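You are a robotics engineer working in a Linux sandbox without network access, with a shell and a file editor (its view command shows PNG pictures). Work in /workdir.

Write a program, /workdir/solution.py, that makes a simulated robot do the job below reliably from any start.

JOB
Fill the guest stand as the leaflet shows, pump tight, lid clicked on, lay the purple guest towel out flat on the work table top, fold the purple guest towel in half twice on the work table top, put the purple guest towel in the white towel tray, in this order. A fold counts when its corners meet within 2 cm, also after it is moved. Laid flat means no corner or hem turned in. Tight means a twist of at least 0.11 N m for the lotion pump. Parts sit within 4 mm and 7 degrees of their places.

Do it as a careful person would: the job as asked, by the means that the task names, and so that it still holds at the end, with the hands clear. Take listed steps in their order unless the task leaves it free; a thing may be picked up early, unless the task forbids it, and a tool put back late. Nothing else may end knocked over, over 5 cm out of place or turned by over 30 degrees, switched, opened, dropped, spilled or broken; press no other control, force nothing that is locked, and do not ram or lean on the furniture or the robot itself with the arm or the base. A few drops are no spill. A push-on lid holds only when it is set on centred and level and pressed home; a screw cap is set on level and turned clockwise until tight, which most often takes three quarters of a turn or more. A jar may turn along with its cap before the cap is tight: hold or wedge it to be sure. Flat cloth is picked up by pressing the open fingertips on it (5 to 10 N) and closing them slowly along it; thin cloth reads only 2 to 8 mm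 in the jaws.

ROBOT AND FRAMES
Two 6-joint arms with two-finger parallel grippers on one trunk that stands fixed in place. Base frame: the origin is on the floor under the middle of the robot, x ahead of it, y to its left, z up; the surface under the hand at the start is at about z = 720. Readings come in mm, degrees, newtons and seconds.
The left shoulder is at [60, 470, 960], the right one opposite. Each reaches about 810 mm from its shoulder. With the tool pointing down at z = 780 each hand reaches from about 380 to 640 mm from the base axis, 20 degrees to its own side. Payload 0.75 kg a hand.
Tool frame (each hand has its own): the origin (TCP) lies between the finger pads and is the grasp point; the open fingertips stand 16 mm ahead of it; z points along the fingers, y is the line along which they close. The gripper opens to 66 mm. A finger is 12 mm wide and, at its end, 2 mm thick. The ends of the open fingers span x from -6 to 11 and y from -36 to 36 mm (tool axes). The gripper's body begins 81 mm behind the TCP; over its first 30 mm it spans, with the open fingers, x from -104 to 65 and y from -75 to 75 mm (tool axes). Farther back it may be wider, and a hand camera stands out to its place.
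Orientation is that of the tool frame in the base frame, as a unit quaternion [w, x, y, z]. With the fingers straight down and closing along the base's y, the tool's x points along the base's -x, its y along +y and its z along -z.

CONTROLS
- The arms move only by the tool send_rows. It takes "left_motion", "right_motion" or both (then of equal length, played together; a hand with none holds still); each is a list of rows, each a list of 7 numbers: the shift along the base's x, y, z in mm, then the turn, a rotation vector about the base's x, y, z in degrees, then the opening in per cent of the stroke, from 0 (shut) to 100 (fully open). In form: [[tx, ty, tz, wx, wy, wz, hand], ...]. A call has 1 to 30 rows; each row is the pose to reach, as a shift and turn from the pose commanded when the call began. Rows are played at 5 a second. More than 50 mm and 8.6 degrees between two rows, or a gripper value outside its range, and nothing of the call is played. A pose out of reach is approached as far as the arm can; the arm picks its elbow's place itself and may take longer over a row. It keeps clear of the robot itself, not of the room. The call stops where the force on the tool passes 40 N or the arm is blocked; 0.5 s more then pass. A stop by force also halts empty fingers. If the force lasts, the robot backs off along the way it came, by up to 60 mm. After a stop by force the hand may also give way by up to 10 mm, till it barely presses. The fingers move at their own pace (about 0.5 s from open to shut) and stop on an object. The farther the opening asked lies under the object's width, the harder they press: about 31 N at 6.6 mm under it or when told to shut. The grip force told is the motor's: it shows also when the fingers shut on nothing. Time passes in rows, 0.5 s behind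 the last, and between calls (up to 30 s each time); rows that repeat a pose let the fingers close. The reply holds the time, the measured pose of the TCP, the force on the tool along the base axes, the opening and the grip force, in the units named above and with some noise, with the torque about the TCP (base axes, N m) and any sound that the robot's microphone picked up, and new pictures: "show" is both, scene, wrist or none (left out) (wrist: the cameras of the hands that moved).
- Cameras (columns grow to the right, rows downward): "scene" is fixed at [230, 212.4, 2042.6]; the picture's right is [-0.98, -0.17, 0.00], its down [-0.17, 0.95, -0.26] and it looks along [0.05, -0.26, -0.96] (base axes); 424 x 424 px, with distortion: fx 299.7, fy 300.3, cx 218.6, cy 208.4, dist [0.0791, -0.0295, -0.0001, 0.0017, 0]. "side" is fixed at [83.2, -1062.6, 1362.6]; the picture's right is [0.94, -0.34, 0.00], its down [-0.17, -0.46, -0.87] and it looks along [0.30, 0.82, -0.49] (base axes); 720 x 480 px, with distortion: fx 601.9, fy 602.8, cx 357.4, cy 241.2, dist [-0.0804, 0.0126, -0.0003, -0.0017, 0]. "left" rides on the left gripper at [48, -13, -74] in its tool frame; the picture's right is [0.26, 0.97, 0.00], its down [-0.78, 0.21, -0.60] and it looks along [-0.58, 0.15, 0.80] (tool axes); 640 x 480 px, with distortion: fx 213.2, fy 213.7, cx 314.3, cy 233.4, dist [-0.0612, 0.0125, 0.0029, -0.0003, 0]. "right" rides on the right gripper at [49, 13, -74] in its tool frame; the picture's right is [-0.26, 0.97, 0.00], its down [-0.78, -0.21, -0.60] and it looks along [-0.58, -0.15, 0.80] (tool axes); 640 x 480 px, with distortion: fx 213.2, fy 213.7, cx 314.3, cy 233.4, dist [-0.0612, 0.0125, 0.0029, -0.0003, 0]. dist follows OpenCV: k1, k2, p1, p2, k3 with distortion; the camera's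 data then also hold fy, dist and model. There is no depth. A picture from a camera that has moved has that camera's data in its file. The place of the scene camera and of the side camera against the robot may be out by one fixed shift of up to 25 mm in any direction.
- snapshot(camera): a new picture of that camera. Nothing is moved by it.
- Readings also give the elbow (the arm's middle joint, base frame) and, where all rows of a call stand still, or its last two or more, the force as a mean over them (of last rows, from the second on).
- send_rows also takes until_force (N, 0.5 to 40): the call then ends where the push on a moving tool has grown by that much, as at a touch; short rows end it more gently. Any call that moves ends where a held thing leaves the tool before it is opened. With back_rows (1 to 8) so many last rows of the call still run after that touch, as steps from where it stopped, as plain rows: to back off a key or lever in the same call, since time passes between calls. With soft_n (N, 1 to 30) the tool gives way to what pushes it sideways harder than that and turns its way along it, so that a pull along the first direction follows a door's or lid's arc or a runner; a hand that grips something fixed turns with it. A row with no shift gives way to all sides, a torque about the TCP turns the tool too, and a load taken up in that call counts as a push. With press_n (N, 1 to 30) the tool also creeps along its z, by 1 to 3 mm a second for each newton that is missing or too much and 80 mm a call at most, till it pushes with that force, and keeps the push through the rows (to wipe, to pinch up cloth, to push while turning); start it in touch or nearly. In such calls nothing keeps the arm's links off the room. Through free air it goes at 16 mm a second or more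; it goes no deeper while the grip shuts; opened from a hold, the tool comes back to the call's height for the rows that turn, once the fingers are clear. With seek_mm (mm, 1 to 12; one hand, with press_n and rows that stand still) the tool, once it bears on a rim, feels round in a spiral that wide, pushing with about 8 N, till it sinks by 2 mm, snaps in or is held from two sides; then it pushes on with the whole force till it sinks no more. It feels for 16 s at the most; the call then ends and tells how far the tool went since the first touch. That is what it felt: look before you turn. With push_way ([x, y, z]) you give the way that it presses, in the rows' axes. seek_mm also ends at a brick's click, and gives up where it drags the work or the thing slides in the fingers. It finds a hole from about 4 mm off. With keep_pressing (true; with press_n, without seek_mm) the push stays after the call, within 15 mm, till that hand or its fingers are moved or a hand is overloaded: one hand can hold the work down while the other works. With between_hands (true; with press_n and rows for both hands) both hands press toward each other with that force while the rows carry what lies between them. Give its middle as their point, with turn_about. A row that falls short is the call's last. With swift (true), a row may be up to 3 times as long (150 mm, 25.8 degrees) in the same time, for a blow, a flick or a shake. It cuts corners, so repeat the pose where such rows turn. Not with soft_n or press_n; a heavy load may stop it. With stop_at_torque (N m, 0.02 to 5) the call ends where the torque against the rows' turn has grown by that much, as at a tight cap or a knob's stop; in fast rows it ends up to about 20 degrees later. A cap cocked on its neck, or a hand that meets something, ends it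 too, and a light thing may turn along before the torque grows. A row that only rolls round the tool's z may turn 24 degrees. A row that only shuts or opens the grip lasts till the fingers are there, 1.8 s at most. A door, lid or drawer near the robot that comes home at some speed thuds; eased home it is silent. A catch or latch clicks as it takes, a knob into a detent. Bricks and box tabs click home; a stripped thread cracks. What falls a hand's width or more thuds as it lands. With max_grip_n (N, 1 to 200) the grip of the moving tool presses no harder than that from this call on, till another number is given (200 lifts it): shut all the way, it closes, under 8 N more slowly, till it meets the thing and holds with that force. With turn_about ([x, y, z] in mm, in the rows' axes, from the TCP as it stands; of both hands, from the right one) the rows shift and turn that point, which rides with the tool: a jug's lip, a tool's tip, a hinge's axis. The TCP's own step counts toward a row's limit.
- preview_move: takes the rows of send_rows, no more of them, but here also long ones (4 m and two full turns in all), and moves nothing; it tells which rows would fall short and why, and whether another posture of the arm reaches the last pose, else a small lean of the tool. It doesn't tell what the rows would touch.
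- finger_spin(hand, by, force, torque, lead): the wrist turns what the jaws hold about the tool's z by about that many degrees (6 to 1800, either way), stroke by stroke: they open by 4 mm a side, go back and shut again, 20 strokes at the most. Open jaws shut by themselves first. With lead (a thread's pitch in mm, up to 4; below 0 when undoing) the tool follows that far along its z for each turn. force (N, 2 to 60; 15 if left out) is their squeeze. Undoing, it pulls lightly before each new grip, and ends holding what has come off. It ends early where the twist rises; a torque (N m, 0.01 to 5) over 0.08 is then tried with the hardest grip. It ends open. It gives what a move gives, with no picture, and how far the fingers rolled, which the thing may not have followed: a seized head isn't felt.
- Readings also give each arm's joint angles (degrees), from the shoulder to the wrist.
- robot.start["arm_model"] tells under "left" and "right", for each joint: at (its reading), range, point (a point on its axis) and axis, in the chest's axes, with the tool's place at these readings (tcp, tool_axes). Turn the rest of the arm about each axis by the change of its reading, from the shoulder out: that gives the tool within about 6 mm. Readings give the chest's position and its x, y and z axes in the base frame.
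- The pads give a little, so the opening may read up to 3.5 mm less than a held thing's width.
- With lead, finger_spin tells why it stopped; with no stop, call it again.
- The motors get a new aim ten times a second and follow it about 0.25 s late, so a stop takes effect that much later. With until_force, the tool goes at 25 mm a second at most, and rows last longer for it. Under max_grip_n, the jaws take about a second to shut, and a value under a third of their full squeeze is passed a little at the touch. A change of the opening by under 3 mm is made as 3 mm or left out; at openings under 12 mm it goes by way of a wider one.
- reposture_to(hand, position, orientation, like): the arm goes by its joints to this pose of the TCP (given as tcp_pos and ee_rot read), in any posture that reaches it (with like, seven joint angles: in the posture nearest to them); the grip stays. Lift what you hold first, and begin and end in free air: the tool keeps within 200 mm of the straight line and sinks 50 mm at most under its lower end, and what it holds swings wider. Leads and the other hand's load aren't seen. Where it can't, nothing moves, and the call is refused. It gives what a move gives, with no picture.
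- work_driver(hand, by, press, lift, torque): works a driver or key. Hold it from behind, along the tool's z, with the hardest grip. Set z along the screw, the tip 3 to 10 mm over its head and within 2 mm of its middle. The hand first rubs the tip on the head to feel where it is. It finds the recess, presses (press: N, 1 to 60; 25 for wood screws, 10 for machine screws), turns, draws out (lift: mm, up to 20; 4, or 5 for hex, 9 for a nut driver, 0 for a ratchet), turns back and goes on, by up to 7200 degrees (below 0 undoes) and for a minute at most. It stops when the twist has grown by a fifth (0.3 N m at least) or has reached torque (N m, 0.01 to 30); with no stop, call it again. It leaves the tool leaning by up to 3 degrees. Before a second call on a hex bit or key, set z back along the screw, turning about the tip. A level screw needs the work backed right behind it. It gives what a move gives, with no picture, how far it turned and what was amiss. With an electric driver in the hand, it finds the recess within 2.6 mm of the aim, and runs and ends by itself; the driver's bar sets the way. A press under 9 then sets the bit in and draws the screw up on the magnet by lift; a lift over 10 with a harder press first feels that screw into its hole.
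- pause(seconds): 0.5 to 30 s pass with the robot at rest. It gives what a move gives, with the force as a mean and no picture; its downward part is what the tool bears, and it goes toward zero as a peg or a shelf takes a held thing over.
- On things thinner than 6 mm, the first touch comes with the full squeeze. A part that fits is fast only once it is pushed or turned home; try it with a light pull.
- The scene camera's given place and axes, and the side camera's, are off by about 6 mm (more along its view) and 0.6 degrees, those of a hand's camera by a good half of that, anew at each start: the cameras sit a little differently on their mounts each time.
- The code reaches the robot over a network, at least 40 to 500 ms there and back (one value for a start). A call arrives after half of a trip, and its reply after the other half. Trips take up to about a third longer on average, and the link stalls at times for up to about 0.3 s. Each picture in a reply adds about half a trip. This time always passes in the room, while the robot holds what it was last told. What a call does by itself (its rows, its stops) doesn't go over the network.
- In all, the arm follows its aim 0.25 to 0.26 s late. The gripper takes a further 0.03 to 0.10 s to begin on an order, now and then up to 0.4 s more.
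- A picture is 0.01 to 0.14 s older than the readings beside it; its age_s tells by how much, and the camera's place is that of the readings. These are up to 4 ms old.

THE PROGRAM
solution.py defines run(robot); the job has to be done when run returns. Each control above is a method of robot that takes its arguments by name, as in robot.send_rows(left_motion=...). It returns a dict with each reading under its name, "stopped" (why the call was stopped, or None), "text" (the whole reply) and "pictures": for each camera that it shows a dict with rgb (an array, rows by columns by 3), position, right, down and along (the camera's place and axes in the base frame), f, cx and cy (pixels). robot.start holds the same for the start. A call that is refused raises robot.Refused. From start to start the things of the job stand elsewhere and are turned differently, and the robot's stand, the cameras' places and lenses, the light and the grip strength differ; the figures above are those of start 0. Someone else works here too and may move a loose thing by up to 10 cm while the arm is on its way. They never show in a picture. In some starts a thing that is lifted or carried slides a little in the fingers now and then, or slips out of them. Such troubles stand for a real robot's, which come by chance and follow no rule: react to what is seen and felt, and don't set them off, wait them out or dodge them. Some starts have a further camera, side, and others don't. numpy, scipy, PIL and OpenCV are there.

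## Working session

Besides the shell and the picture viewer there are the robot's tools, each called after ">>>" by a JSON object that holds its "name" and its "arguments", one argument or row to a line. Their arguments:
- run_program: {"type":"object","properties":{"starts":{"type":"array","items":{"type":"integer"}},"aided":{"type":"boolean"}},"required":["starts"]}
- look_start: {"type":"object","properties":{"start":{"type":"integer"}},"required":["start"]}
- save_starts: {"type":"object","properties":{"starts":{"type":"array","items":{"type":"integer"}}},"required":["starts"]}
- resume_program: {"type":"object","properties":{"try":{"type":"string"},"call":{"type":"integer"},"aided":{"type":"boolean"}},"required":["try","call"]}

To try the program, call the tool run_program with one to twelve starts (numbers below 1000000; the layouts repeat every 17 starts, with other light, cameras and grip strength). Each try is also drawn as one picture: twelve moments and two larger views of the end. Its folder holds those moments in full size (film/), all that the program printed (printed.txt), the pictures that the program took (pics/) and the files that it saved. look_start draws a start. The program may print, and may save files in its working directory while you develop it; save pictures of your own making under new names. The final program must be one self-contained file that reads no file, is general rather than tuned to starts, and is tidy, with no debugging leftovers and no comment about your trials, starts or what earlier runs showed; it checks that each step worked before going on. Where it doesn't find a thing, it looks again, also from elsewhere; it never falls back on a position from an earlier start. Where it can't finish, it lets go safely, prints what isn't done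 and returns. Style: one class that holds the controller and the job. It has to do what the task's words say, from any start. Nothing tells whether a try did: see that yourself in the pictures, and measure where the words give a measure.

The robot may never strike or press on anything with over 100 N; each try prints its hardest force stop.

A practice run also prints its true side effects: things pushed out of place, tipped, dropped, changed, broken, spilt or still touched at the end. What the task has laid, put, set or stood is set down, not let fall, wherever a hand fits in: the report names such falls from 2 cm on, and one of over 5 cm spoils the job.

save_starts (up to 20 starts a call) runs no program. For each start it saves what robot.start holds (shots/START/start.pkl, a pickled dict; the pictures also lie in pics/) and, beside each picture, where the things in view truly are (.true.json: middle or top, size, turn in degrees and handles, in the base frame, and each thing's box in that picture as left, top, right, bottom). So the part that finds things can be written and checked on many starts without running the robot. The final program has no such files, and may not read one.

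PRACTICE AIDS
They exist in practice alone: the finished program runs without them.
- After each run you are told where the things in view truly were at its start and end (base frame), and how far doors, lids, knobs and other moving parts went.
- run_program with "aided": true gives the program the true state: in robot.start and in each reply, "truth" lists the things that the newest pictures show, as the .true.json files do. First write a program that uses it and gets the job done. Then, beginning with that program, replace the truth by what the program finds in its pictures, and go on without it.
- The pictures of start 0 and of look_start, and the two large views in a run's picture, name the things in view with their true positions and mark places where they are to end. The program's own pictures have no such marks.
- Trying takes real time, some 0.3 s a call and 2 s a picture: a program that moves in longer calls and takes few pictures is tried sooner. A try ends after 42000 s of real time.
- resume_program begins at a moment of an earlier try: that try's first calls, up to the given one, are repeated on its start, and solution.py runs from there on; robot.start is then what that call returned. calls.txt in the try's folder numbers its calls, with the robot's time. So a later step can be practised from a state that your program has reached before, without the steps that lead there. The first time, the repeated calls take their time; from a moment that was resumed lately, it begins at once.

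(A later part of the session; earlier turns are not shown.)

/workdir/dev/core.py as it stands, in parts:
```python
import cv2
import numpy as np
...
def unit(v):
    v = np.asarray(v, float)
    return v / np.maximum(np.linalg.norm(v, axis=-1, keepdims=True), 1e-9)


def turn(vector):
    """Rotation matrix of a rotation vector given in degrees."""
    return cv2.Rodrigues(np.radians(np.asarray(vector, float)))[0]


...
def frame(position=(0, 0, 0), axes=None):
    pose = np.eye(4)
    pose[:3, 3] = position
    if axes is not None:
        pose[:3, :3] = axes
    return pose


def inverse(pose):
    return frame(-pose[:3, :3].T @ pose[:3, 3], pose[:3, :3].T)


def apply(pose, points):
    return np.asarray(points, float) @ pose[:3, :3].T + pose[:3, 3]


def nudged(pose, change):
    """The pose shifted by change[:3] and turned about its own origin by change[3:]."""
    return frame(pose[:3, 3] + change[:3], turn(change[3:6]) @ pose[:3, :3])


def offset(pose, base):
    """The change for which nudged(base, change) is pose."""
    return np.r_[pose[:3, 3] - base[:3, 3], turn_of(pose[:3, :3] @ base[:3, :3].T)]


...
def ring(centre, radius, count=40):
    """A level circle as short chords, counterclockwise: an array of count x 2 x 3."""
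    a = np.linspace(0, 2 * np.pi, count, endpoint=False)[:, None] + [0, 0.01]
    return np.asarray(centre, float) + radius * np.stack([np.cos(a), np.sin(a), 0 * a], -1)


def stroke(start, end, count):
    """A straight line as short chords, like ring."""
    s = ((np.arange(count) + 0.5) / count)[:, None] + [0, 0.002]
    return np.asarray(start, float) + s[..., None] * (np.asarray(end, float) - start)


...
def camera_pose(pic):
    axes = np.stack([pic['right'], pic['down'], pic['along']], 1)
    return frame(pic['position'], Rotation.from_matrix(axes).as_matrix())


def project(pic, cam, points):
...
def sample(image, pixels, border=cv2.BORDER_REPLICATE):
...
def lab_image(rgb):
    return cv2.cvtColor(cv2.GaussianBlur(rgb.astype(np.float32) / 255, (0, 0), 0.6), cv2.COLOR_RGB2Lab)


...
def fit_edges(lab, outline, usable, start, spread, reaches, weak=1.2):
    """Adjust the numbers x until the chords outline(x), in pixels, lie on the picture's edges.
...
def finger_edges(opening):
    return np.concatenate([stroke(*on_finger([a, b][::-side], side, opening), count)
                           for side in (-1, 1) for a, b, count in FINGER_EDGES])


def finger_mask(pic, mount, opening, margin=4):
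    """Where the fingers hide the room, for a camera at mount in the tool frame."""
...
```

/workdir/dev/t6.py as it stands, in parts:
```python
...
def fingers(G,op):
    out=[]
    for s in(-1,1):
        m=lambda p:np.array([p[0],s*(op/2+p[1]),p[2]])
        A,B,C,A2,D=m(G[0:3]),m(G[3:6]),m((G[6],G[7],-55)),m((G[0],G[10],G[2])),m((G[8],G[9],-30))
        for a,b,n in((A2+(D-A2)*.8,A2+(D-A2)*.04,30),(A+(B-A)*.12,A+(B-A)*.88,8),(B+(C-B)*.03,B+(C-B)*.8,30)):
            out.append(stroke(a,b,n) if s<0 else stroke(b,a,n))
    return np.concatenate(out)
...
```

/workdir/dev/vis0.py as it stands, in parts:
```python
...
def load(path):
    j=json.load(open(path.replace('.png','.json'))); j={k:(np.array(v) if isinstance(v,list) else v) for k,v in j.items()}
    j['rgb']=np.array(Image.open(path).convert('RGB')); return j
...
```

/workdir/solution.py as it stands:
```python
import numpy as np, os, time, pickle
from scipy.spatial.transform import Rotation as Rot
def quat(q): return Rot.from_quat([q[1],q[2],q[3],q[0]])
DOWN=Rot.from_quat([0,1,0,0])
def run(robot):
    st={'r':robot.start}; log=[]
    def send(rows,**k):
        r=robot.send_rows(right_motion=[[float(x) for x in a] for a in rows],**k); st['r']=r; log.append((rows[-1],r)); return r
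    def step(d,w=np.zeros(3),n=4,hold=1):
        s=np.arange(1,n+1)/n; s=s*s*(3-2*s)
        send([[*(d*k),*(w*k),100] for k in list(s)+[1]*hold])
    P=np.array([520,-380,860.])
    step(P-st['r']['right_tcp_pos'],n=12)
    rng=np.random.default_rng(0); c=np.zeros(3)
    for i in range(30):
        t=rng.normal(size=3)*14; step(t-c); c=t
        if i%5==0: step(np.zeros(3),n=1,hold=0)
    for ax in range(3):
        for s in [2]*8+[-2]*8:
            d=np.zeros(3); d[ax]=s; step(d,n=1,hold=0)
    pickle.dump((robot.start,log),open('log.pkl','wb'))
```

View /workdir/v/a.png

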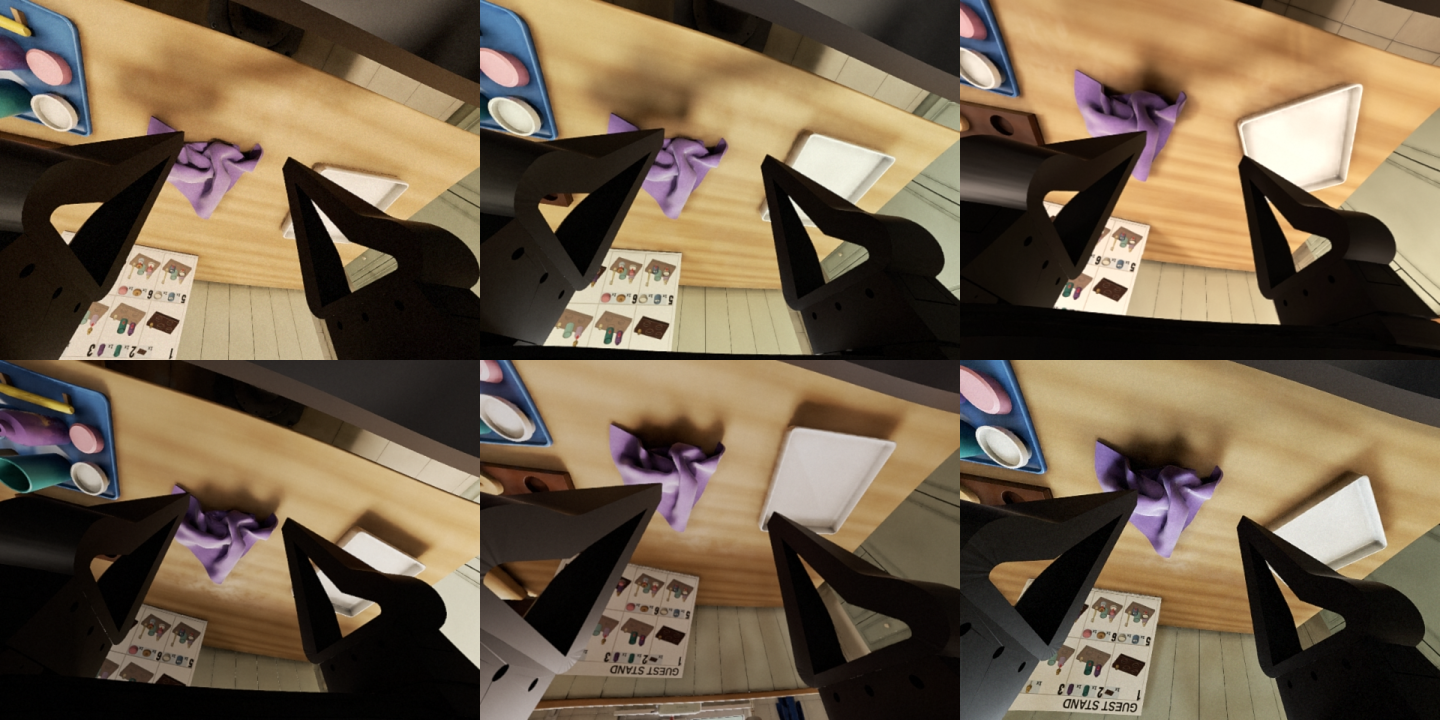

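```bash
cd /workdir/dev; cat > arms.py <<'E'


# ---------------------------------------------------------------- the arms

HANDS = ('left', 'right')
TABLE = 720.0
STROKE = 66.0
TIP = np.array([3.7, 0.0, 14.7])                          # middle of the fingertips in the tool frame
PLAY = np.array([0.13, 0.75, 0.45, 0.02, 0.25, 0.12])     # half the dead band of each joint, degrees
JOINTS = [0, 1, 3, 4, 5, 6]


def arm_of(start, hand):
    model = start['arm_model'][hand]
    chest = frame(start['chest position'], np.array(start['chest axes']).T)
    tool = frame(model['tcp'], Rotation.from_matrix(np.array(model['tool_axes']).T).as_matrix())
    return {'axes': unit(np.array(model['axis'])[JOINTS]) @ chest[:3, :3].T,
            'points': apply(chest, np.array(model['point'])[JOINTS]), 'tool': chest @ tool,
            'at': np.array(model['at'])[JOINTS], 'range': np.array(model['range'])[JOINTS]}


def arm_pose(arm, q):
    """The tool's pose at the joint angles q, and its change per degree of each joint."""
    pose, axes, points = np.eye(4), [], []
    for axis, point, angle in zip(arm['axes'], arm['points'], q - arm['at']):
        axes.append(pose[:3, :3] @ axis)
        points.append(apply(pose, point))
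        spin = turn(axis * angle)
        pose = pose @ frame(point - spin @ point, spin)
    pose = pose @ arm['tool']
    return pose, np.r_[np.radians(np.cross(axes, pose[:3, 3] - np.array(points))).T, np.transpose(axes)]


def arm_joints(arm, goal, q, rounds=12):
    """Joint angles near q that bring the tool to goal, and the room they leave to their limits."""
    scale = np.array([1, 1, 1, 4, 4, 4.0])
    for _ in range(rounds):
        pose, slopes = arm_pose(arm, q)
        error, slopes = offset(goal, pose) * scale, slopes * scale[:, None]
        if np.abs(error).max() < 0.02:
            return q, np.min([q - arm['range'][:, 0], arm['range'][:, 1] - q])
        step = np.linalg.solve(slopes.T @ slopes + 0.01 * np.eye(6), slopes.T @ error)
        q = q + step * min(1.0, 30 / np.abs(step).max())
    return q, -np.abs(error).max()


def tool_axes(heading=0.0, lean=0.0, sideways=0.0):
    """Fingers down with the camera looking toward heading, then leant that way and to the left of it."""
    return turn([0, 0, heading]) @ turn([0, -lean, 0]) @ turn([sideways, 0, 0]) @ np.diag([-1.0, 1, -1])


def tool_at(point, axes, held=TIP):
    """The tool pose that brings held, a point in the tool frame, to point."""
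    return frame(np.asarray(point, float) - axes @ held, axes)


def lifted(pose, height):
    return frame(pose[:3, 3] + [0, 0, height], pose[:3, :3])


def along_path(poses, knots, times):
    """Poses at the given times on the polyline through poses, which are passed at the times knots."""
    out = []
    for t in times:
        k = min(np.searchsorted(knots, t, 'right') - 1, len(poses) - 2)
        out.append(nudged(poses[k], offset(poses[k + 1], poses[k]) * (t - knots[k]) / (knots[k + 1] - knots[k])))
    return out
E
cat > shapes.py <<'E'


# ---------------------------------------------------------------- colours

def tint_of(rgb, table):
    """Per pixel: redness, blueness and lightness as logarithms, each against the table's colour."""
    logs = np.log((cv2.GaussianBlur(rgb.astype(np.float32), (0, 0), 0.8) + 8) / (np.float32(table) + 8))
    return np.dstack([logs[..., 0] - logs[..., 1], logs[..., 2] - logs[..., 1], logs.mean(2)])


def table_colour(pic, cam, hidden):
    """The colour of the bare table in a picture, or None if little of it shows."""
    x, y = np.meshgrid(np.arange(260, 780, 8.0), np.arange(-560, 420, 8.0))
    pixels = project(pic, cam, np.stack([x, y, TABLE + 0 * x], -1)).reshape(-1, 2)
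    colours = sample(pic['rgb'], pixels)[sample(1 - hidden, pixels, cv2.BORDER_CONSTANT) > 0].astype(float)
    red, green, blue = colours.T
    colours = colours[(red > 1.05 * green) & (green > 1.12 * blue) & (green > 70) & (red < 1.5 * green)]
    return np.median(colours, axis=0) if len(colours) > 40 else None


# ---------------------------------------------------------------- the stand and the trays

STAND_TOP = 24.0
WELLS = {'dish': (-33.7, 42.0, 22.3), 'flask': (30.5, 70.1, 21.6), 'mug': (28.5, -3.0, 26.0), 'pot': (-32.0, -52.0, 23.6)}
SOCKET = np.array([36.1, -74.0, 50.0])
BOARDS = {'stand': (66.0, 105.0, STAND_TOP), 'blue tray': (87.5, 112.5, 11.0), 'white tray': (117.5, 112.5, 30.0)}


def board_pose(place):
    return frame([place[0], place[1], TABLE], turn([0, 0, place[2]]))


def board_outline(name, eye, empty=()):
    """Chords of a board's edges that show from eye, in its own frame, and their contrasts."""
    a, b, z = BOARDS[name]
    corners = np.array([(a, -b, z), (a, b, z), (-a, b, z), (-a, -b, z)])
    parts = []
    for start, end in zip(corners, np.roll(corners, -1, 0)):
        way = unit(end - start)
        facing = (eye - start) @ np.cross(way, [0, 0, 1])
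        if name == 'stand':
            if facing < 0 or facing > 25:
                parts.append((stroke(start, end, 32), (1 if facing < 0 else -1, 0, 0)))
        elif name == 'blue tray':
            parts.append((stroke(start + 14 * way, end - 14 * way, 32), (0, 0.3, 1)))
        elif facing < 0:
            parts.append((stroke(start + 14 * way, end - 14 * way, 32), (-0.3, 0, 1)))
        else:
            parts.append((stroke(start + 14 * way, end - 14 * way, 32) - [0, 0, z - 1], (-0.3, 0, 1)))
    if name == 'stand':
        parts += [(ring((x, y, z), r, 32), (1, 0, 0)) for well, (x, y, r) in WELLS.items() if well in empty]
        parts += [(ring(SOCKET, 6.7, 16), (1, 0, 0))] * ('socket' in empty)
    return np.concatenate([c for c, _ in parts]), np.concatenate([np.tile(k, (len(c), 1)) for c, k in parts]).astype(float)


def board_likeness(name, tint):
    red, blue, light = np.moveaxis(tint, -1, 0)
    if name == 'stand':
        return (light < -0.4) & (red > -0.12) & (blue < 0.55)
    if name == 'blue tray':
        return (red < -0.35) & (blue > 0.5)
    return (light > -0.15) & (blue > 0.22) & (red < -0.06) & (red > -0.4) & (blue < 0.75)


def board_guesses(name, view, count=3):
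    """The likeliest places of a board in a view, from its colour."""
    a, b, z = BOARDS[name]
    cell = 5.0
    x, y = np.meshgrid(np.arange(100, 850, cell), np.arange(-700, 600, cell), indexing='ij')
    pixels = project(view.pic, view.cam, np.stack([x, y, TABLE + z + 0 * x], -1))
    votes = np.where(board_likeness(name, view.tint), 1, -0.6).astype(np.float32) * (1 - view.hidden)
    votes = sample(votes, pixels, cv2.BORDER_CONSTANT)
    u, v = np.meshgrid(*[np.arange(-40, 41) * cell] * 2, indexing='ij')
    found = []
    for yaw in range(-45, 45, 6) if name == 'white tray' else range(-24, 25, 6):
        c, s = np.cos(np.radians(yaw)), np.sin(np.radians(yaw))
        out = np.maximum(np.abs(c * u + s * v) - a, np.abs(c * v - s * u) - b)
        kernel = np.where(out < 0, 1.0, np.where(out < 25, -1.0, 0)).astype(np.float32)
        score = cv2.filter2D(votes, -1, kernel, borderType=cv2.BORDER_CONSTANT)
        best = np.unravel_index(score.argmax(), score.shape)
        found.append((score[best], x[best], y[best], yaw))
    return [np.array(f[1:], float) for f in sorted(found, reverse=True)[:count]]
E
cat > job_base.py <<'E'


# ---------------------------------------------------------------- the job

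class Trouble(Exception):
    """A step that could not be done."""


class Job:
    """Drives both arms, keeps an estimate of where they and the things are, and does the job.

    The estimate is a Kalman filter. Per arm it holds six joint offsets, a shift and a small error
    that changes with posture; per board (the stand and the trays) its place and turn on the table."""

    DRIFT = np.array([1.0, 1.0, 1.0, 0.25, 0.25, 0.25])

    def __init__(self, robot):
        self.robot, self.reply = robot, robot.start
        self.arm = {hand: arm_of(robot.start, hand) for hand in HANDS}
        self.q = {hand: self.arm[hand]['at'] for hand in HANDS}
        self.slack = {hand: np.zeros(6) for hand in HANDS}
        self.opening = {hand: STROKE for hand in HANDS}
        self.part = {'left': np.arange(15), 'right': 15 + np.arange(15)}
        self.part.update({name: 30 + 3 * k + np.arange(3) for k, name in enumerate(BOARDS)})
        self.state, self.cov = np.zeros(39), np.eye(39)
        self.known, self.empty = set(), {'dish', 'flask', 'mug', 'socket'}
        self.table = {hand: np.array([200.0, 160, 100]) for hand in HANDS}
        self.mount = {}
        for hand in HANDS:
            self.first_guess(hand)
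            self.take(robot.start, hand)
            self.fit_mount(hand, robot.start['pictures'][hand])

    # ------------------------------------------------------------ where the hands are

    def first_guess(self, hand):
        """The joints may be off by degrees, but over the table the tool's place is off by millimetres only."""
        arm = self.arm[hand]
        q, _ = arm_joints(arm, frame([440, 250 if hand == 'left' else -300, 820], tool_axes()), arm['at'], 30)
        mix = np.eye(15)
        mix[6:9, :6] = -arm_pose(arm, q)[1][:3]
        spread = np.r_[[1.8] * 6, [3.5] * 3, self.DRIFT]
        self.cov[np.ix_(self.part[hand], self.part[hand])] = mix @ np.diag(spread ** 2) @ mix.T

    def reading(self, hand):
        w, x, y, z = self.reply[hand + '_ee_rot']
        return frame(self.reply[hand + '_tcp_pos'], Rotation.from_quat([x, y, z, w]).as_matrix())

    def take(self, reply, hand):
        self.reply = reply
        q, _ = arm_joints(self.arm[hand], self.reading(hand), np.array(reply[hand + '_joint angles'])[JOINTS])
        kept, drift = np.exp(-np.linalg.norm(q - self.q[hand]) / 60), self.part[hand][9:]
        self.state[drift] *= kept
        self.cov[drift] *= kept
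        self.cov[:, drift] *= kept
        self.cov[drift, drift] += (1 - kept ** 2) * self.DRIFT ** 2
        self.q[hand] = q

    def error_rows(self, hand, q):
        """The rows that give, from the state, how far the tool lies from its reading at q."""
        rows = np.zeros((6, len(self.state)))
        rows[:, self.part[hand]] = np.c_[arm_pose(self.arm[hand], q)[1], np.eye(6, 3), np.eye(6)]
        return rows

    def pose(self, hand):
        """Where the tool truly is."""
        return nudged(arm_pose(self.arm[hand], self.q[hand])[0], self.error_rows(hand, self.q[hand]) @ self.state)

    def joints_for(self, hand, goal, q=None):
        """The readings at which the tool truly is at goal, and the room they leave to their limits."""
        q = self.q[hand] if q is None else q
        for _ in range(2):
            error = self.error_rows(hand, q) @ self.state
            q, room = arm_joints(self.arm[hand], nudged(goal, -error), q)
        return q, room

    def gap(self, hand):
        return self.reply[hand + '_opening']

    # ------------------------------------------------------------ moving

    def call(self, control, **arguments):
        reply = getattr(self.robot, control)(**arguments)
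        for hand in HANDS:
            self.take(reply, hand)
        return reply

    def glide(self, paths, openings=None, speed=150.0, show=False, hold=0, **options):
        """Move hands through lists of true poses, together; returns why the robot stopped, or None.

        Each joint is commanded past its aim by its dead band, so that it arrives there."""
        paths = {hand: [self.pose(hand)] + list(np.reshape(path, (-1, 4, 4))) for hand, path in paths.items()}
        legs = np.array([[offset(b, a) for a, b in zip(path, path[1:])] for path in paths.values()])
        legs = np.maximum(np.linalg.norm(legs[..., :3], axis=2) / speed, np.linalg.norm(legs[..., 3:], axis=2) / 27)
        knots = np.r_[0, np.cumsum(legs.max(0) + 1e-3)]
        count = int(np.ceil(5 * knots[-1] + min(2.0, 10 * knots[-1])))
        pace = np.minimum(np.minimum(np.arange(count) + 1, count - np.arange(count)), 3.0)
        times = knots[-1] * np.cumsum(pace) / pace.sum()
        aims, slacks, sizes = {}, {}, dict(self.opening)
        for hand, path in paths.items():
            qs, slack = [self.q[hand]], [self.slack[hand]]
            for pose in along_path(path, knots, times):
                qs.append(self.joints_for(hand, pose, qs[-1])[0])
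                slack.append(np.clip(slack[-1] + (qs[-1] - qs[-2]) / 0.06, -1, 1))
            aims[hand], slacks[hand] = np.array(qs), np.array(slack)
        self.opening.update(openings or {})
        calls = -(-count // (20 - min(hold, 10)))
        for rows in np.array_split(np.arange(1, count + 1), calls):
            final, motions = rows[-1] == count, {}
            for hand in paths:
                commands = [arm_pose(self.arm[hand], aims[hand][k] + PLAY * slacks[hand][k])[0] for k in np.r_[rows[0] - 1, rows]]
                size = np.interp(rows, [0, count], [sizes[hand], self.opening[hand]]) * 100 / STROKE
                motion = [[*offset(command, commands[0]).tolist(), float(s)] for command, s in zip(commands[1:], size)]
                motions[hand + '_motion'] = self.within_limits(motion) + motion[-1:] * (hold * int(final))
            reply = self.call('send_rows', show='wrist' if show and final else 'none', **motions, **options)
            if reply['stopped']:
                self.slack.update({hand: np.zeros(6) for hand in paths})
                return reply['stopped']
        for hand in paths:
            lag = (aims[hand][-1] + PLAY * slacks[hand][-1] - self.q[hand]) / PLAY
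            run = np.abs(aims[hand][-1] - aims[hand][0]) > 1.5
            self.slack[hand] = np.where(run, slacks[hand][-1], np.clip(lag, -1, 1))
        return None

    @staticmethod
    def within_limits(motion):
        """The rows, each held back as far as the limits on a row's length and turn demand."""
        out, last = [], np.eye(4)
        for row in motion:
            step = offset(nudged(np.eye(4), np.array(row[:6])), last)
            last = nudged(last, step / max(1.0, np.linalg.norm(step[:3]) / 49, np.linalg.norm(step[3:]) / 8.4))
            out.append([*offset(last, np.eye(4)).tolist(), row[6]])
        return out

    def move(self, hand, path, opening=None, **options):
        return self.glide({hand: path}, None if opening is None else {hand: opening}, **options)

    def settle(self, hand, goal, within=0.6, tries=4):
        """Correct the hand until it is at goal."""
        for _ in range(tries):
            error = offset(goal, self.pose(hand))
            if np.linalg.norm(error * [1, 1, 0.5, 1, 1, 0.5]) < within:
                break
            self.move(hand, goal, speed=40)

    def grip(self, openings, rows=3, **options):
        """Change the hands' openings over so many rows, with the arms still."""
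        motions = {hand + '_motion': [[0.0] * 6 + [float(s) * 100 / STROKE]
                                      for s in np.r_[np.linspace(self.opening[hand], size, rows + 1)[1:], size]]
                   for hand, size in openings.items()}
        self.opening.update(openings)
        return self.call('send_rows', **motions, **options)

    # ------------------------------------------------------------ looking

    def fit_mount(self, hand, pic):
        """Find the camera's true place on the hand from the edges of the fingers."""
        given, edges = inverse(self.reading(hand)) @ camera_pose(pic), finger_edges(self.gap(hand))
        dark = np.ones(len(edges), bool), np.tile([-1.0, 0, 0], (len(edges), 1))
        change = fit_edges(lab_image(pic['rgb']), lambda x: project(pic, nudged(given, x), edges), lambda x, c: dark,
                           np.zeros(6), [2.5] * 3 + [0.3] * 3, [24, 14, 8, 4, 2])[0]
        self.mount[hand] = nudged(given, change)

    def look(self, hand):
        """A view from the hand's camera, with the estimate brought up to date from the boards in it."""
        pic = (self.reply.get('pictures') or {}).get(hand) or self.call('snapshot', camera=hand)['pictures'][hand]
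        view = SimpleNamespace(pic=pic, lab=lab_image(pic['rgb']), cam=self.pose(hand) @ self.mount[hand],
                               hidden=finger_mask(pic, self.mount[hand], self.gap(hand)), hand=hand, fitted={})
        colour = table_colour(pic, view.cam, view.hidden)
        if colour is not None:
            self.table[hand] = colour
        view.tint = tint_of(pic['rgb'], self.table[hand])
        for name in sorted(self.known):
            self.sight(view, name)
        return view

    def board(self, name):
        return board_pose(self.state[self.part[name]])

    def fit_board(self, view, name, state, cov):
        """Fit a board's outline in a view; gives the new state and covariance, and the share of edges found."""
        rows = np.r_[self.error_rows(view.hand, self.q[view.hand]), np.eye(len(state))[self.part[name]]]
        start, spread = rows @ state, rows @ cov @ rows.T
        read = arm_pose(self.arm[view.hand], self.q[view.hand])[0]

        def camera(x):
            return inverse(board_pose(x[6:])) @ nudged(read, x[:6]) @ self.mount[view.hand]

        chords, contrast = board_outline(name, camera(start)[:3, 3], self.empty)
        pixels = project(view.pic, camera(start), chords[:, 0])
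        shown = (sample(1 - view.hidden, pixels, cv2.BORDER_CONSTANT) > 0) & \
            (np.linalg.norm(chords[:, 0] - camera(start)[:3, 3], axis=1) < 480)
        if shown.sum() < 30:
            return state, cov, None
        doubt = np.sqrt(sum((project(view.pic, camera(start + 0.1 * e), chords[shown, 0]) - pixels[shown]) ** 2
                            for e in np.linalg.cholesky(spread).T).sum(1)) / 0.1
        reaches = [r for r in (30, 20, 12, 8) if r < 4 * np.median(doubt)] + [5, 3]
        x, left, seen, miss = fit_edges(view.lab, lambda x: project(view.pic, camera(x), chords),
                                        lambda x, c: (sample(view.hidden, c[:, 0]) == 0, contrast), start, spread, reaches)
        if seen.sum() < 30:
            return state, cov, None
        gain = cov @ rows.T @ np.linalg.inv(spread)
        return state + gain @ (x - start), cov - gain @ (spread - left) @ gain.T, (miss[seen] < 1.0).mean()

    def adopt(self, view, state, cov):
        self.state, self.cov = state, (cov + cov.T) / 2
        view.cam = self.pose(view.hand) @ self.mount[view.hand]

    def sight(self, view, name):
        state, cov, share = self.fit_board(view, name, self.state, self.cov)
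        view.fitted[name] = share
        if share is not None and share > 0.5:
            self.adopt(view, state, cov)

    def find_board(self, view, name):
        """Search a view for a board, wherever it stands; tells whether it was found."""
        part, fits = self.part[name], []
        for guess in board_guesses(name, view):
            state, cov = self.state.copy(), self.cov.copy()
            state[part], cov[part], cov[:, part] = guess, 0, 0
            cov[part, part] = np.array([20.0, 20.0, 6.0]) ** 2
            fits.append(self.fit_board(view, name, state, cov))
        state, cov, share = max(fits, key=lambda fit: fit[2] or 0)
        view.fitted[name] = share
        if (share or 0) < 0.6:
            return False
        self.adopt(view, state, cov)
        self.known.add(name)
        return True
E
sed -i 's/^import cv2$/from types import SimpleNamespace\n\nimport cv2/' core.py; head -8 core.py
cat > build.py <<'E'
import sys
parts=['core.py','arms.py','shapes.py','things.py','cloth.py','job_base.py','job_stand.py','job_towel.py','job_main.py']
import os
os.chdir('/workdir/dev')
src=''.join(open(p).read() for p in parts if os.path.exists(p))
open('lib.py','w').write(src)
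if len(sys.argv)>1:
    tail='' if sys.argv[1]=='final' else open('hooks.py').read()+open(sys.argv[1]).read()
    open('../solution.py','w').write(src+tail)
E
python3 build.py
cat > t16.py <<'E'
from lib import *
from dv import show,sheet,pickle,json
import time
class R: pass
for s in range(17):
    r=R(); r.start=pickle.load(open(f'../shots/{s}/start.pkl','rb')); T={}
    import glob
    for f in glob.glob(f'../shots/{s}/**/*.true.json',recursive=True):
        j=json.load(open(f)); j=j if isinstance(j,list) else j['things']
        for t in j: T[t['name']]=t
    t0=time.time(); J=Job(r); out=[]
    for h,n,tn in (('right','blue tray','toiletries tray'),('right','stand','guest stand'),('left','white tray','white towel tray')):
        v=J.look(h); ok=J.find_board(v,n); p=J.state[J.part[n]]
        out.append('%s %s %s %s'%(n,ok,v.fitted[n] and round(v.fitted[n],2),(p-[*T[tn]['centre'][:2],T[tn]['yaw']+90]).round(0) if ok else ''))
    print(s,J.table['right'],*out,'%.1f'%(time.time()-t0),sep=' | ')
E
python3 t16.py
```

```text
from types import SimpleNamespace

import cv2
import numpy as np
from scipy.spatial.transform import Rotation


# ---------------------------------------------------------------- geometry
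0 | [214. 183. 124.] | blue tray True 0.96 [-14.  14.  -4.] | stand True 0.98 [-9. -8. -4.] | white tray True 0.9 [27.  2. -4.] | 0.4
1 | [253. 207. 135.] | blue tray True 0.91 [-2.  7. -1.] | stand True 0.99 [ 0.  1. -1.] | white tray True 0.88 [14. 25. -1.] | 0.3
2 | [203.  159.5 105. ] | blue tray True 0.91 [-6. -7. -2.] | stand True 1.0 [ -6. -15.  -3.] | white tray True 1.0 [-2. 15.  4.] | 0.3
3 | [187. 144.  91.] | blue tray True 1.0 [-8. -6.  1.] | stand True 0.98 [-7. -5.  0.] | white tray False None  | 0.2
4 | [197. 156. 111.] | blue tray True 0.98 [ 4.  8. -1.] | stand True 0.95 [ 3.  4. -1.] | white tray True 0.98 [-24.   4.   5.] | 0.3
5 | [184.  150.   99.5] | blue tray True 0.89 [-5.  4. -2.] | stand True 1.0 [-4. -5. -2.] | white tray True 0.75 [ 4. 21. -1.] | 0.3
6 | [198. 153.  94.] | blue tray True 0.91 [-2. -6. -1.] | stand True 0.95 [ -3. -11.  -2.] | white tray True 0.73 [ -4. -13.   0.] | 0.3
7 | [185. 149.  94.] | blue tray True 0.97 [-6.  5.  1.] | stand False None  | white tray False 0.19  | 0.2
8 | [178. 141.  92.] | blue tray True 0.92 [-1. -7.  0.] | stand False 0.21  | white tray True 0.96 [  2. -14.   2.] | 0.3Traceback (most recent call last):
  File "/workdir/dev/t16.py", line 14, in <module>
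    out.append('%s %s %s %s'%(n,ok,v.fitted[n] and round(v.fitted[n],2),(p-[*T[tn]['centre'][:2],T[tn]['yaw']+90]).round(0) if ok else ''))
                                                                             ~^^^^
KeyError: 'white towel tray'
```

```bash
cd /workdir/dev
cat > hooks.py <<'E'


# ================================================================ development only
import pickle, time, traceback
np.set_printoptions(suppress=True, linewidth=200, precision=1)
class Logged:
    def __init__(s, robot):
        s.robot, s.start, s.Refused, s.log, s.job, s.truth = robot, robot.start, robot.Refused, [], None, {}
        s.note(robot.start)
    def note(s, r):
        for t in r.get('truth') or []: s.truth[t['name']] = t
    def __getattr__(s, name):
        f = getattr(s.robot, name)
        def g(**k):
            r = f(**k); s.note(r)
            light = dict(r); light['pictures'] = {c: {a: b for a, b in p.items() if a != 'rgb'} for c, p in (r.get('pictures') or {}).items()}
            s.log.append({'name': name, 'args': k, 'reply': light}); return r
        return g
def say(*a): print(*a, flush=True)
def dev(robot, body):
    L = Logged(robot); J = Job(L); views = []
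    look = J.look
    def spy(hand, *a, **k):
        v = look(hand, *a, **k); views.append((len(L.log), hand, v, J.pose(hand), J.gap(hand), dict(L.truth))); return v
    J.look = spy
    try: body(J, L)
    except Exception: traceback.print_exc(); say(traceback.format_exc())
    V = [dict(call=n, hand=h, cam=v.cam, pose=p, gap=g, truth=t, fitted=v.fitted, tag=getattr(v, 'tag', None),
              pic={a: b for a, b in v.pic.items() if a != 'rgb'}) for n, h, v, p, g, t in views]
    pickle.dump(dict(start=robot.start, log=L.log, views=V, state=J.state, cov=J.cov, mount=J.mount, table=J.table, slack=J.slack, opening=J.opening,
                     known=J.known), open('log.pkl', 'wb'))
E
cat > e1.py <<'E'
def body(J, L):
    def go(h, p, heading=0, lean=0, side=0, tag=None, settle=False):
        goal = tool_at(p, tool_axes(heading, lean, side))
        q, room = J.joints_for(h, goal)
        if room < 1: say('unreach', h, p, heading, lean, room); return
        st = J.move(h, goal, show=True); e = [offset(J.pose(h), goal)]
        if settle:
            for i in range(3): J.move(h, goal, speed=40); e.append(offset(J.pose(h), goal))
        v = J.look(h); v.tag = tag
        for n in BOARDS:
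            if n not in J.known and (n == 'white tray') == (h == 'left'): J.find_board(v, n)
        say(h, np.array(p), heading, lean, st, *[x[:3] for x in e], e[-1][3:], {k: x and round(x, 2) for k, x in v.fitted.items()})
    T = L.truth
    go('right', (370, -390, 930), 0, -10); go('right', (470, -390, 900), 0, -10)
    go('left', (400, 180, 930), 0, -15); go('left', (380, 250, 880), 30, -5)
    b = J.state[J.part['blue tray']].copy(); w = J.state[J.part['white tray']].copy(); s = J.state[J.part['stand']].copy()
    for hd, d in ((0, (-50, 0)), (-60, (-30, 40)), (-120, (30, 50)), (-60, (0, -60)), (0, (0, 0))):
        go('left', (w[0] + d[0], w[1] + d[1], 850), hd, -5, tag='white')
    c = np.array(T['purple guest towel']['centre'])
    go('left', (c[0] - 20, c[1] + 20, 930), -30, -20, tag='towel'); go('left', (c[0] - 70, c[1] + 90, 830), -45, 10, tag='towel')
    go('left', (330, 250, 950))
    go('right', (c[0] - 20, c[1] - 20, 930), 30, -20, tag='towel'); go('right', (c[0] - 70, c[1] - 110, 830), 45, 10, tag='towel')
    go('right', (b[0] + 47, b[1] + 75, 850))
    for d, z, hd, ln in (((47, 75), 815, 0, 0), ((48, 2), 825, 0, 0), ((48, 2), 810, 0, 0), ((-17, 18), 815, 0, 0), ((-12, -43), 815, 0, 0), ((40, -80), 810, 0, 0),
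                         ((40, -80), 830, 90, 0), ((40, -150), 790, 90, 25), ((40, -150), 760, 90, 40), ((-20, -150), 760, 90, 40), ((-20, -120), 850, 90, 0),
                         ((0, 0), 860, 0, 0), ((20, 150), 850, -90, 0), ((20, 150), 780, -90, 35), ((20, 150), 850, -90, 0)):
        go('right', (b[0] + d[0], b[1] + d[1], z), hd, ln, tag='items', settle=z < 826)
    go('right', (s[0], s[1], 860))
    for d, z in (((28, -3), 830), ((28, -3), 790), ((-32, -52), 790), ((-34, 42), 790), ((-34, 42), 770), ((30, 70), 775)):
        go('right', (s[0] + d[0], s[1] + d[1], z), tag='stand', settle=True)
    say(J.state)
def run(robot): dev(robot, body)
E
python3 build.py e1.py
```

```text
(no output)
```

>>> {"name": "run_program", "arguments": {
  "starts": [0,4],
  "aided": true
}}

```text
start 0: the program ran to its end; ended at 40 s after 18 calls; force stops 0; side effects: none; picture: runs/006_start0/film.png
truly, at the start (base frame, mm): guest stand middle [510.0, -390.0, 745.0], turned -90.0 degrees; round soap dish middle [369.0, -325.0, 739.0], turned -94.0 degrees; round rose soap middle [304.0, -321.0, 736.0], turned -94.0 degrees; tooth mug middle [365.0, -398.0, 763.0], turned -94.0 degrees; guest toothbrush middle [263.0, -408.0, 736.0], turned -4.0 degrees; lotion flask middle [301.0, -378.0, 763.0], turned -94.0 degrees; cotton wool pot middle [302.0, -439.0, 745.0], turned -94.0 degrees; lotion pump middle [351.0, -479.0, 759.0], turned -94.0 degrees; wooden pot lid middle [478.0, -442.0, 756.0], turned -90.0 degrees; purple guest towel middle [426.0, -70.0, 739.0], its own corners [[344.0, 19.0, 724.0], [419.0, -93.0, 723.0], [344.0, -180.0, 723.0], [556.0, -42.0, 723.0]], 30% lying open; work table top top [600.0, -38.0, 720.0], turned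 -90.0 degrees; guest towel tray top [456.0, 278.0, 725.0], turned -85.0 degrees; toiletries tray middle [317.0, -397.0, 745.0], turned -94.0 degrees; white towel tray middle [456.0, 278.0, 735.0], turned -85.0 degrees
truly, at the end (base frame, mm): guest stand middle [510.0, -390.0, 745.0], turned -90.0 degrees; round soap dish middle [369.0, -325.0, 739.0], turned -94.0 degrees; round rose soap middle [304.0, -321.0, 736.0], turned -94.0 degrees; tooth mug middle [365.0, -398.0, 763.0], turned -94.0 degrees; guest toothbrush middle [263.0, -408.0, 736.0], turned -4.0 degrees; lotion flask middle [301.0, -378.0, 763.0], turned -94.0 degrees; cotton wool pot middle [302.0, -439.0, 745.0], turned -94.0 degrees; lotion pump middle [351.0, -479.0, 759.0], turned -94.0 degrees; wooden pot lid middle [478.0, -442.0, 756.0], turned -90.0 degrees; purple guest towel middle [426.0, -70.0, 739.0], its own corners [[344.0, 19.0, 724.0], [419.0, -93.0, 723.0], [344.0, -180.0, 723.0], [556.0, -42.0, 723.0]], 30% lying open; work table top top [600.0, -38.0, 720.0], turned -90.0 degrees; guest towel tray top [456.0, 278.0, 725.0], turned -85.0 degrees; toiletries tray middle [317.0, -397.0, 745.0], turned -94.0 degrees; white towel tray middle [456.0, 278.0, 735.0], turned -85.0 degrees
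e}
Traceback (most recent call last):
  File "solution.py", line 612, in dev
    try: body(J, L)
         ~~~~^^^^^^
  File "solution.py", line 644, in body
    go('right', (b[0] + d[0], b[1] + d[1], z), hd, ln, tag='items', settle=z < 826)
    ~~^^^^^^^^^^^^^^^^^^^^^^^^^^^^^^^^^^^^^^^^^^^^^^^^^^^^^^^^^^^^^^^^^^^^^^^^^^^^^
  File "solution.py", line 626, in go
    v = J.look(h); v.tag = tag
  File "solution.py", line 610, in spy
    v = look(hand, *a, **k); views.append((len(L.log), hand, v, J.pose(hand), J.gap(hand), dict(L.truth))); return v
  File "solution.py", line 523, in look
    pic = (self.reply.get('pictures') or {}).get(hand) or self.call('snapshot', camera=hand)['pictures'][hand]
                                                          ~~~~~~~~~^^^^^^^^^^^^^^^^^^^^^^^^^
  File "solution.py", line 442, in call
    self.take(reply, hand)
    ~~~~~~~~~^^^^^^^^^^^^^
  File "solution.py", line 408, in take
    q, _ = arm_joints(self.arm[hand], self.reading(hand), np.array(reply[hand + '_joint angles'])[JOINTS])
                                      ~~~~~~~~~~~~^^^^^^
  File "solution.py", line 403, in reading
    w, x, y, z = self.reply[hand + '_ee_rot']
                 ~~~~~~~~~~^^^^^^^^^^^^^^^^^^
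KeyError: 'left_ee_rot'
Traceback (most recent call last):
  File "solution.py", line 612, in dev
    try: body(J, L)
         ~~~~^^^^^^
  File "solution.py", line 644, in body
    go('right', (b[0] + d[0], b[1] + d[1], z), hd, ln, tag='items', settle=z < 826)
    ~~^^^^^^^^^^^^^^^^^^^^^^^^^^^^^^^^^^^^^^^^^^^^^^^^^^^^^^^^^^^^^^^^^^^^^^^^^^^^^
  File "solution.py", line 626, in go
    v = J.look(h); v.tag = tag
  File "solution.py", line 610, in spy
    v = look(hand, *a, **k); views.append((len(L.log), hand, v, J.pose(hand), J.gap(hand), dict(L.truth))); return v
  File "solution.py", line 523, in look
    pic = (self.reply.get('pictures') or {}).get(hand) or self.call('snapshot', camera=hand)['pictures'][hand]
                                                          ~~~~~~~~~^^^^^^^^^^^^^^^^^^^^^^^^^
  File "solution.py", line 442, in call
    self.take(reply, hand)
    ~~~~~~~~~^^^^^^^^^^^^^
  File "solution.py", line 408, in take
    q, _ = arm_joints(self.arm[hand], self.reading(hand), np.array(reply[hand + '_joint angles'])[JOINTS])
                                      ~~~~~~~~~~~~^^^^^^
  File "solution.py", line 403, in reading
    w, x, y, z = self.reply[hand + '_ee_rot']
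                 ~~~~~~~~~~^^^^^^^^^^^^^^^^^^
KeyError: 'left_ee_rot'

start 4: the program ran to its end; ended at 44 s after 19 calls; force stops 0; side effects: none; picture: runs/006_start4/film.png
truly, at the start (base frame, mm): guest stand middle [460.0, -390.0, 745.0], turned -90.0 degrees; round soap dish middle [309.0, -333.0, 739.0], turned -85.0 degrees; round rose soap middle [244.0, -338.0, 736.0], turned -85.0 degrees; tooth mug middle [316.0, -406.0, 763.0], turned -85.0 degrees; guest toothbrush middle [217.0, -432.0, 736.0], turned 5.0 degrees; lotion flask middle [250.0, -395.0, 763.0], turned -85.0 degrees; cotton wool pot middle [260.0, -455.0, 745.0], turned -85.0 degrees; lotion pump middle [314.0, -488.0, 759.0], turned -85.0 degrees; wooden pot lid middle [428.0, -442.0, 756.0], turned -90.0 degrees; purple guest towel middle [376.0, -70.0, 739.0], its own corners [[294.0, 19.0, 724.0], [369.0, -93.0, 723.0], [294.0, -180.0, 723.0], [506.0, -42.0, 723.0]], 30% lying open; work table top top [550.0, -38.0, 720.0], turned -90.0 degrees; guest towel tray top [352.0, 260.0, 725.0], turned -85.0 degrees; toiletries tray middle [268.0, -412.0, 745.0], turned -85.0 degrees; white towel tray middle [352.0, 260.0, 735.0], turned -85.0 degrees
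truly, at the end (base frame, mm): guest stand middle [460.0, -390.0, 745.0], turned -90.0 degrees; round soap dish middle [309.0, -333.0, 739.0], turned -85.0 degrees; round rose soap middle [244.0, -338.0, 736.0], turned -85.0 degrees; tooth mug middle [316.0, -406.0, 763.0], turned -85.0 degrees; guest toothbrush middle [217.0, -432.0, 736.0], turned 5.0 degrees; lotion flask middle [250.0, -395.0, 763.0], turned -85.0 degrees; cotton wool pot middle [260.0, -455.0, 745.0], turned -85.0 degrees; lotion pump middle [314.0, -488.0, 759.0], turned -85.0 degrees; wooden pot lid middle [428.0, -442.0, 756.0], turned -90.0 degrees; purple guest towel middle [376.0, -70.0, 739.0], its own corners [[294.0, 19.0, 724.0], [369.0, -93.0, 723.0], [294.0, -180.0, 723.0], [506.0, -42.0, 723.0]], 30% lying open; work table top top [550.0, -38.0, 720.0], turned -90.0 degrees; guest towel tray top [352.0, 260.0, 725.0], turned -85.0 degrees; toiletries tray middle [268.0, -412.0, 745.0], turned -85.0 degrees; white towel tray middle [352.0, 260.0, 735.0], turned -85.0 degrees
e}
Traceback (most recent call last):
  File "solution.py", line 612, in dev
    try: body(J, L)
         ~~~~^^^^^^
  File "solution.py", line 644, in body
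    go('right', (b[0] + d[0], b[1] + d[1], z), hd, ln, tag='items', settle=z < 826)
    ~~^^^^^^^^^^^^^^^^^^^^^^^^^^^^^^^^^^^^^^^^^^^^^^^^^^^^^^^^^^^^^^^^^^^^^^^^^^^^^
  File "solution.py", line 626, in go
    v = J.look(h); v.tag = tag
  File "solution.py", line 610, in spy
    v = look(hand, *a, **k); views.append((len(L.log), hand, v, J.pose(hand), J.gap(hand), dict(L.truth))); return v
  File "solution.py", line 523, in look
    pic = (self.reply.get('pictures') or {}).get(hand) or self.call('snapshot', camera=hand)['pictures'][hand]
                                                          ~~~~~~~~~^^^^^^^^^^^^^^^^^^^^^^^^^
  File "solution.py", line 442, in call
    self.take(reply, hand)
    ~~~~~~~~~^^^^^^^^^^^^^
  File "solution.py", line 408, in take
    q, _ = arm_joints(self.arm[hand], self.reading(hand), np.array(reply[hand + '_joint angles'])[JOINTS])
                                      ~~~~~~~~~~~~^^^^^^
  File "solution.py", line 403, in reading
    w, x, y, z = self.reply[hand + '_ee_rot']
                 ~~~~~~~~~~^^^^^^^^^^^^^^^^^^
KeyError: 'left_ee_rot'
Traceback (most recent call last):
  File "solution.py", line 612, in dev
    try: body(J, L)
         ~~~~^^^^^^
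  File "solution.py", line 644, in body
    go('right', (b[0] + d[0], b[1] + d[1], z), hd, ln, tag='items', settle=z < 826)
    ~~^^^^^^^^^^^^^^^^^^^^^^^^^^^^^^^^^^^^^^^^^^^^^^^^^^^^^^^^^^^^^^^^^^^^^^^^^^^^^
  File "solution.py", line 626, in go
    v = J.look(h); v.tag = tag
  File "solution.py", line 610, in spy
    v = look(hand, *a, **k); views.append((len(L.log), hand, v, J.pose(hand), J.gap(hand), dict(L.truth))); return v
  File "solution.py", line 523, in look
    pic = (self.reply.get('pictures') or {}).get(hand) or self.call('snapshot', camera=hand)['pictures'][hand]
                                                          ~~~~~~~~~^^^^^^^^^^^^^^^^^^^^^^^^^
  File "solution.py", line 442, in call
    self.take(reply, hand)
    ~~~~~~~~~^^^^^^^^^^^^^
  File "solution.py", line 408, in take
    q, _ = arm_joints(self.arm[hand], self.reading(hand), np.array(reply[hand + '_joint angles'])[JOINTS])
                                      ~~~~~~~~~~~~^^^^^^
  File "solution.py", line 403, in reading
    w, x, y, z = self.reply[hand + '_ee_rot']
                 ~~~~~~~~~~^^^^^^^^^^^^^^^^^^
KeyError: 'left_ee_rot'
```

```bash
cd /workdir/dev; python3 - <<'E'
s=open('job_base.py').read()
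s=s.replace("""        pic = (self.reply.get('pictures') or {}).get(hand) or self.call('snapshot', camera=hand)['pictures'][hand]
""","""        pic = self.fresh.pop(hand, None) or self.robot.snapshot(camera=hand)['pictures'][hand]
""")
s=s.replace("""        reply = getattr(self.robot, control)(**arguments)
        for hand in HANDS:
            self.take(reply, hand)
""","""        reply = getattr(self.robot, control)(**arguments)
        self.fresh = dict(reply.get('pictures') or {})
        for hand in HANDS:
            self.take(reply, hand)
""")
s=s.replace("""        self.mount = {}
""","""        self.mount, self.fresh = {}, dict(robot.start['pictures'])
""")
open('job_base.py','w').write(s)
s=open('hooks.py').read()
s=s.replace("def say(*a): print(*a, flush=True)","def say(*a): print(*a, file=open('log.txt', 'a'))")
s=s.replace("except Exception: traceback.print_exc(); say(traceback.format_exc())","except Exception as e: print('CRASH', repr(e)); say(traceback.format_exc())")
open('hooks.py','w').write(s)
E
python3 build.py e1.py; head -c 3000 ../runs/006_start0/printed.txt; ls ../runs/006_start0/pics | tr '\n' ' '
```

```text
right [ 370 -390  930] 0 -10 None [-1.5 -1.8 -3.1] [-0.   0.1 -0.1] {'stand': np.float64(1.0), 'blue tray': np.float64(0.93)}
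right [ 470 -390  900] 0 -10 None [-0.7  1.2 -1.7] [-0.3  0.6  0.2] {'blue tray': np.float64(0.82), 'stand': np.float64(0.9)}
left [400 180 930] 0 -15 None [-2.4  2.2  1.9] [0.3 1.  0.5] {'blue tray': None, 'stand': None, 'white tray': np.float64(1.0)}
left [380 250 880] 30 -5 None [ 0.2 -2.1  3.7] [ 0.2 -1.  -0.5] {'blue tray': None, 'stand': None, 'white tray': np.float64(1.0)}
left [407.4 276.3 850. ] 0 -5 None [ 0.4  0.3 -0.9] [-0.5  0.6  0.3] {'blue tray': None, 'stand': None, 'white tray': np.float64(1.0)}
left [427.4 316.3 850. ] -60 -5 None [-1.5  0.7 -0. ] [-0.8  1.  -0.2] {'blue tray': None, 'stand': None, 'white tray': np.float64(1.0)}
left [487.4 326.3 850. ] -120 -5 None [ 1.7 -0.7 -1.9] [-0.7  0.6  0. ] {'blue tray': None, 'stand': None, 'white tray': np.float64(1.0)}
left [457.4 216.3 850. ] -60 -5 None [-0.8  2.2 -1. ] [ 1.6  0.4 -0.1] {'blue tray': None, 'stand': None, 'white tray': np.float64(1.0)}
left [457.4 276.3 850. ] 0 -5 None [-0.9 -0.9  0.1] [ 1.5 -0.1 -0. ] {'blue tray': None, 'stand': None, 'white tray': np.float64(1.0)}
unreach left (np.float64(406.0), np.float64(-50.0), 930) -30 -20 -92.15489760491985
left [356.  20. 830.] -45 10 None [ 0.6  0.2 -2.3] [-0.5  0.5  0. ] {'blue tray': None, 'stand': np.float64(0.97), 'white tray': np.float64(0.9)}
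left [330 250 950] 0 0 None [ 1.4 -0.4  7.4] [ 0.7 -0.5  0.1] {'blue tray': None, 'stand': None, 'white tray': np.float64(0.81)}
unreach right (np.float64(406.0), np.float64(-90.0), 930) 30 -20 -18.5089320317271
right [ 356. -180.  830.] 45 10 None [-1.3 -2.4  1.5] [ 0.8  0.1 -0.2] {'blue tray': None, 'stand': np.float64(0.79), 'white tray': None}
right [ 357.8 -317.8  850. ] 0 0 None [-0.2  1.8  2.8] [-0.6 -0.1  0.5] {'blue tray': np.float64(0.83), 'stand': np.float64(0.96), 'white tray': None}
Traceback (most recent call last):
  File "solution.py", line 612, in dev
    try: body(J, L)
         ~~~~^^^^^^
  File "solution.py", line 644, in body
    go('right', (b[0] + d[0], b[1] + d[1], z), hd, ln, tag='items', settle=z < 826)
    ~~^^^^^^^^^^^^^^^^^^^^^^^^^^^^^^^^^^^^^^^^^^^^^^^^^^^^^^^^^^^^^^^^^^^^^^^^^^^^^
  File "solution.py", line 626, in go
    v = J.look(h); v.tag = tag
  File "solution.py", line 610, in spy
    v = look(hand, *a, **k); views.append((len(L.log), hand, v, J.pose(hand), J.gap(hand), dict(L.truth))); return v
  File "solution.py", line 523, in look
    pic = (self.reply.get('pictures') or {}).get(hand) or self.call('snapshot', camera=hand)['pictures'][hand]
                                                          ~~~~~~~~~^^^^^^^^^^^^^^^^^^^^^^^^^
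  File "solution.py", line 442, in call
    self.take(reply, hand)
    ~~~~~~~~~^^^^^^^^^^^^^
  File "solution.py", line 408, in take
    q, _ = arm_joints(self.arm[hand], self.reading(hand), np.array(reply[hand + '_joint angles'])[JOINTS])
```

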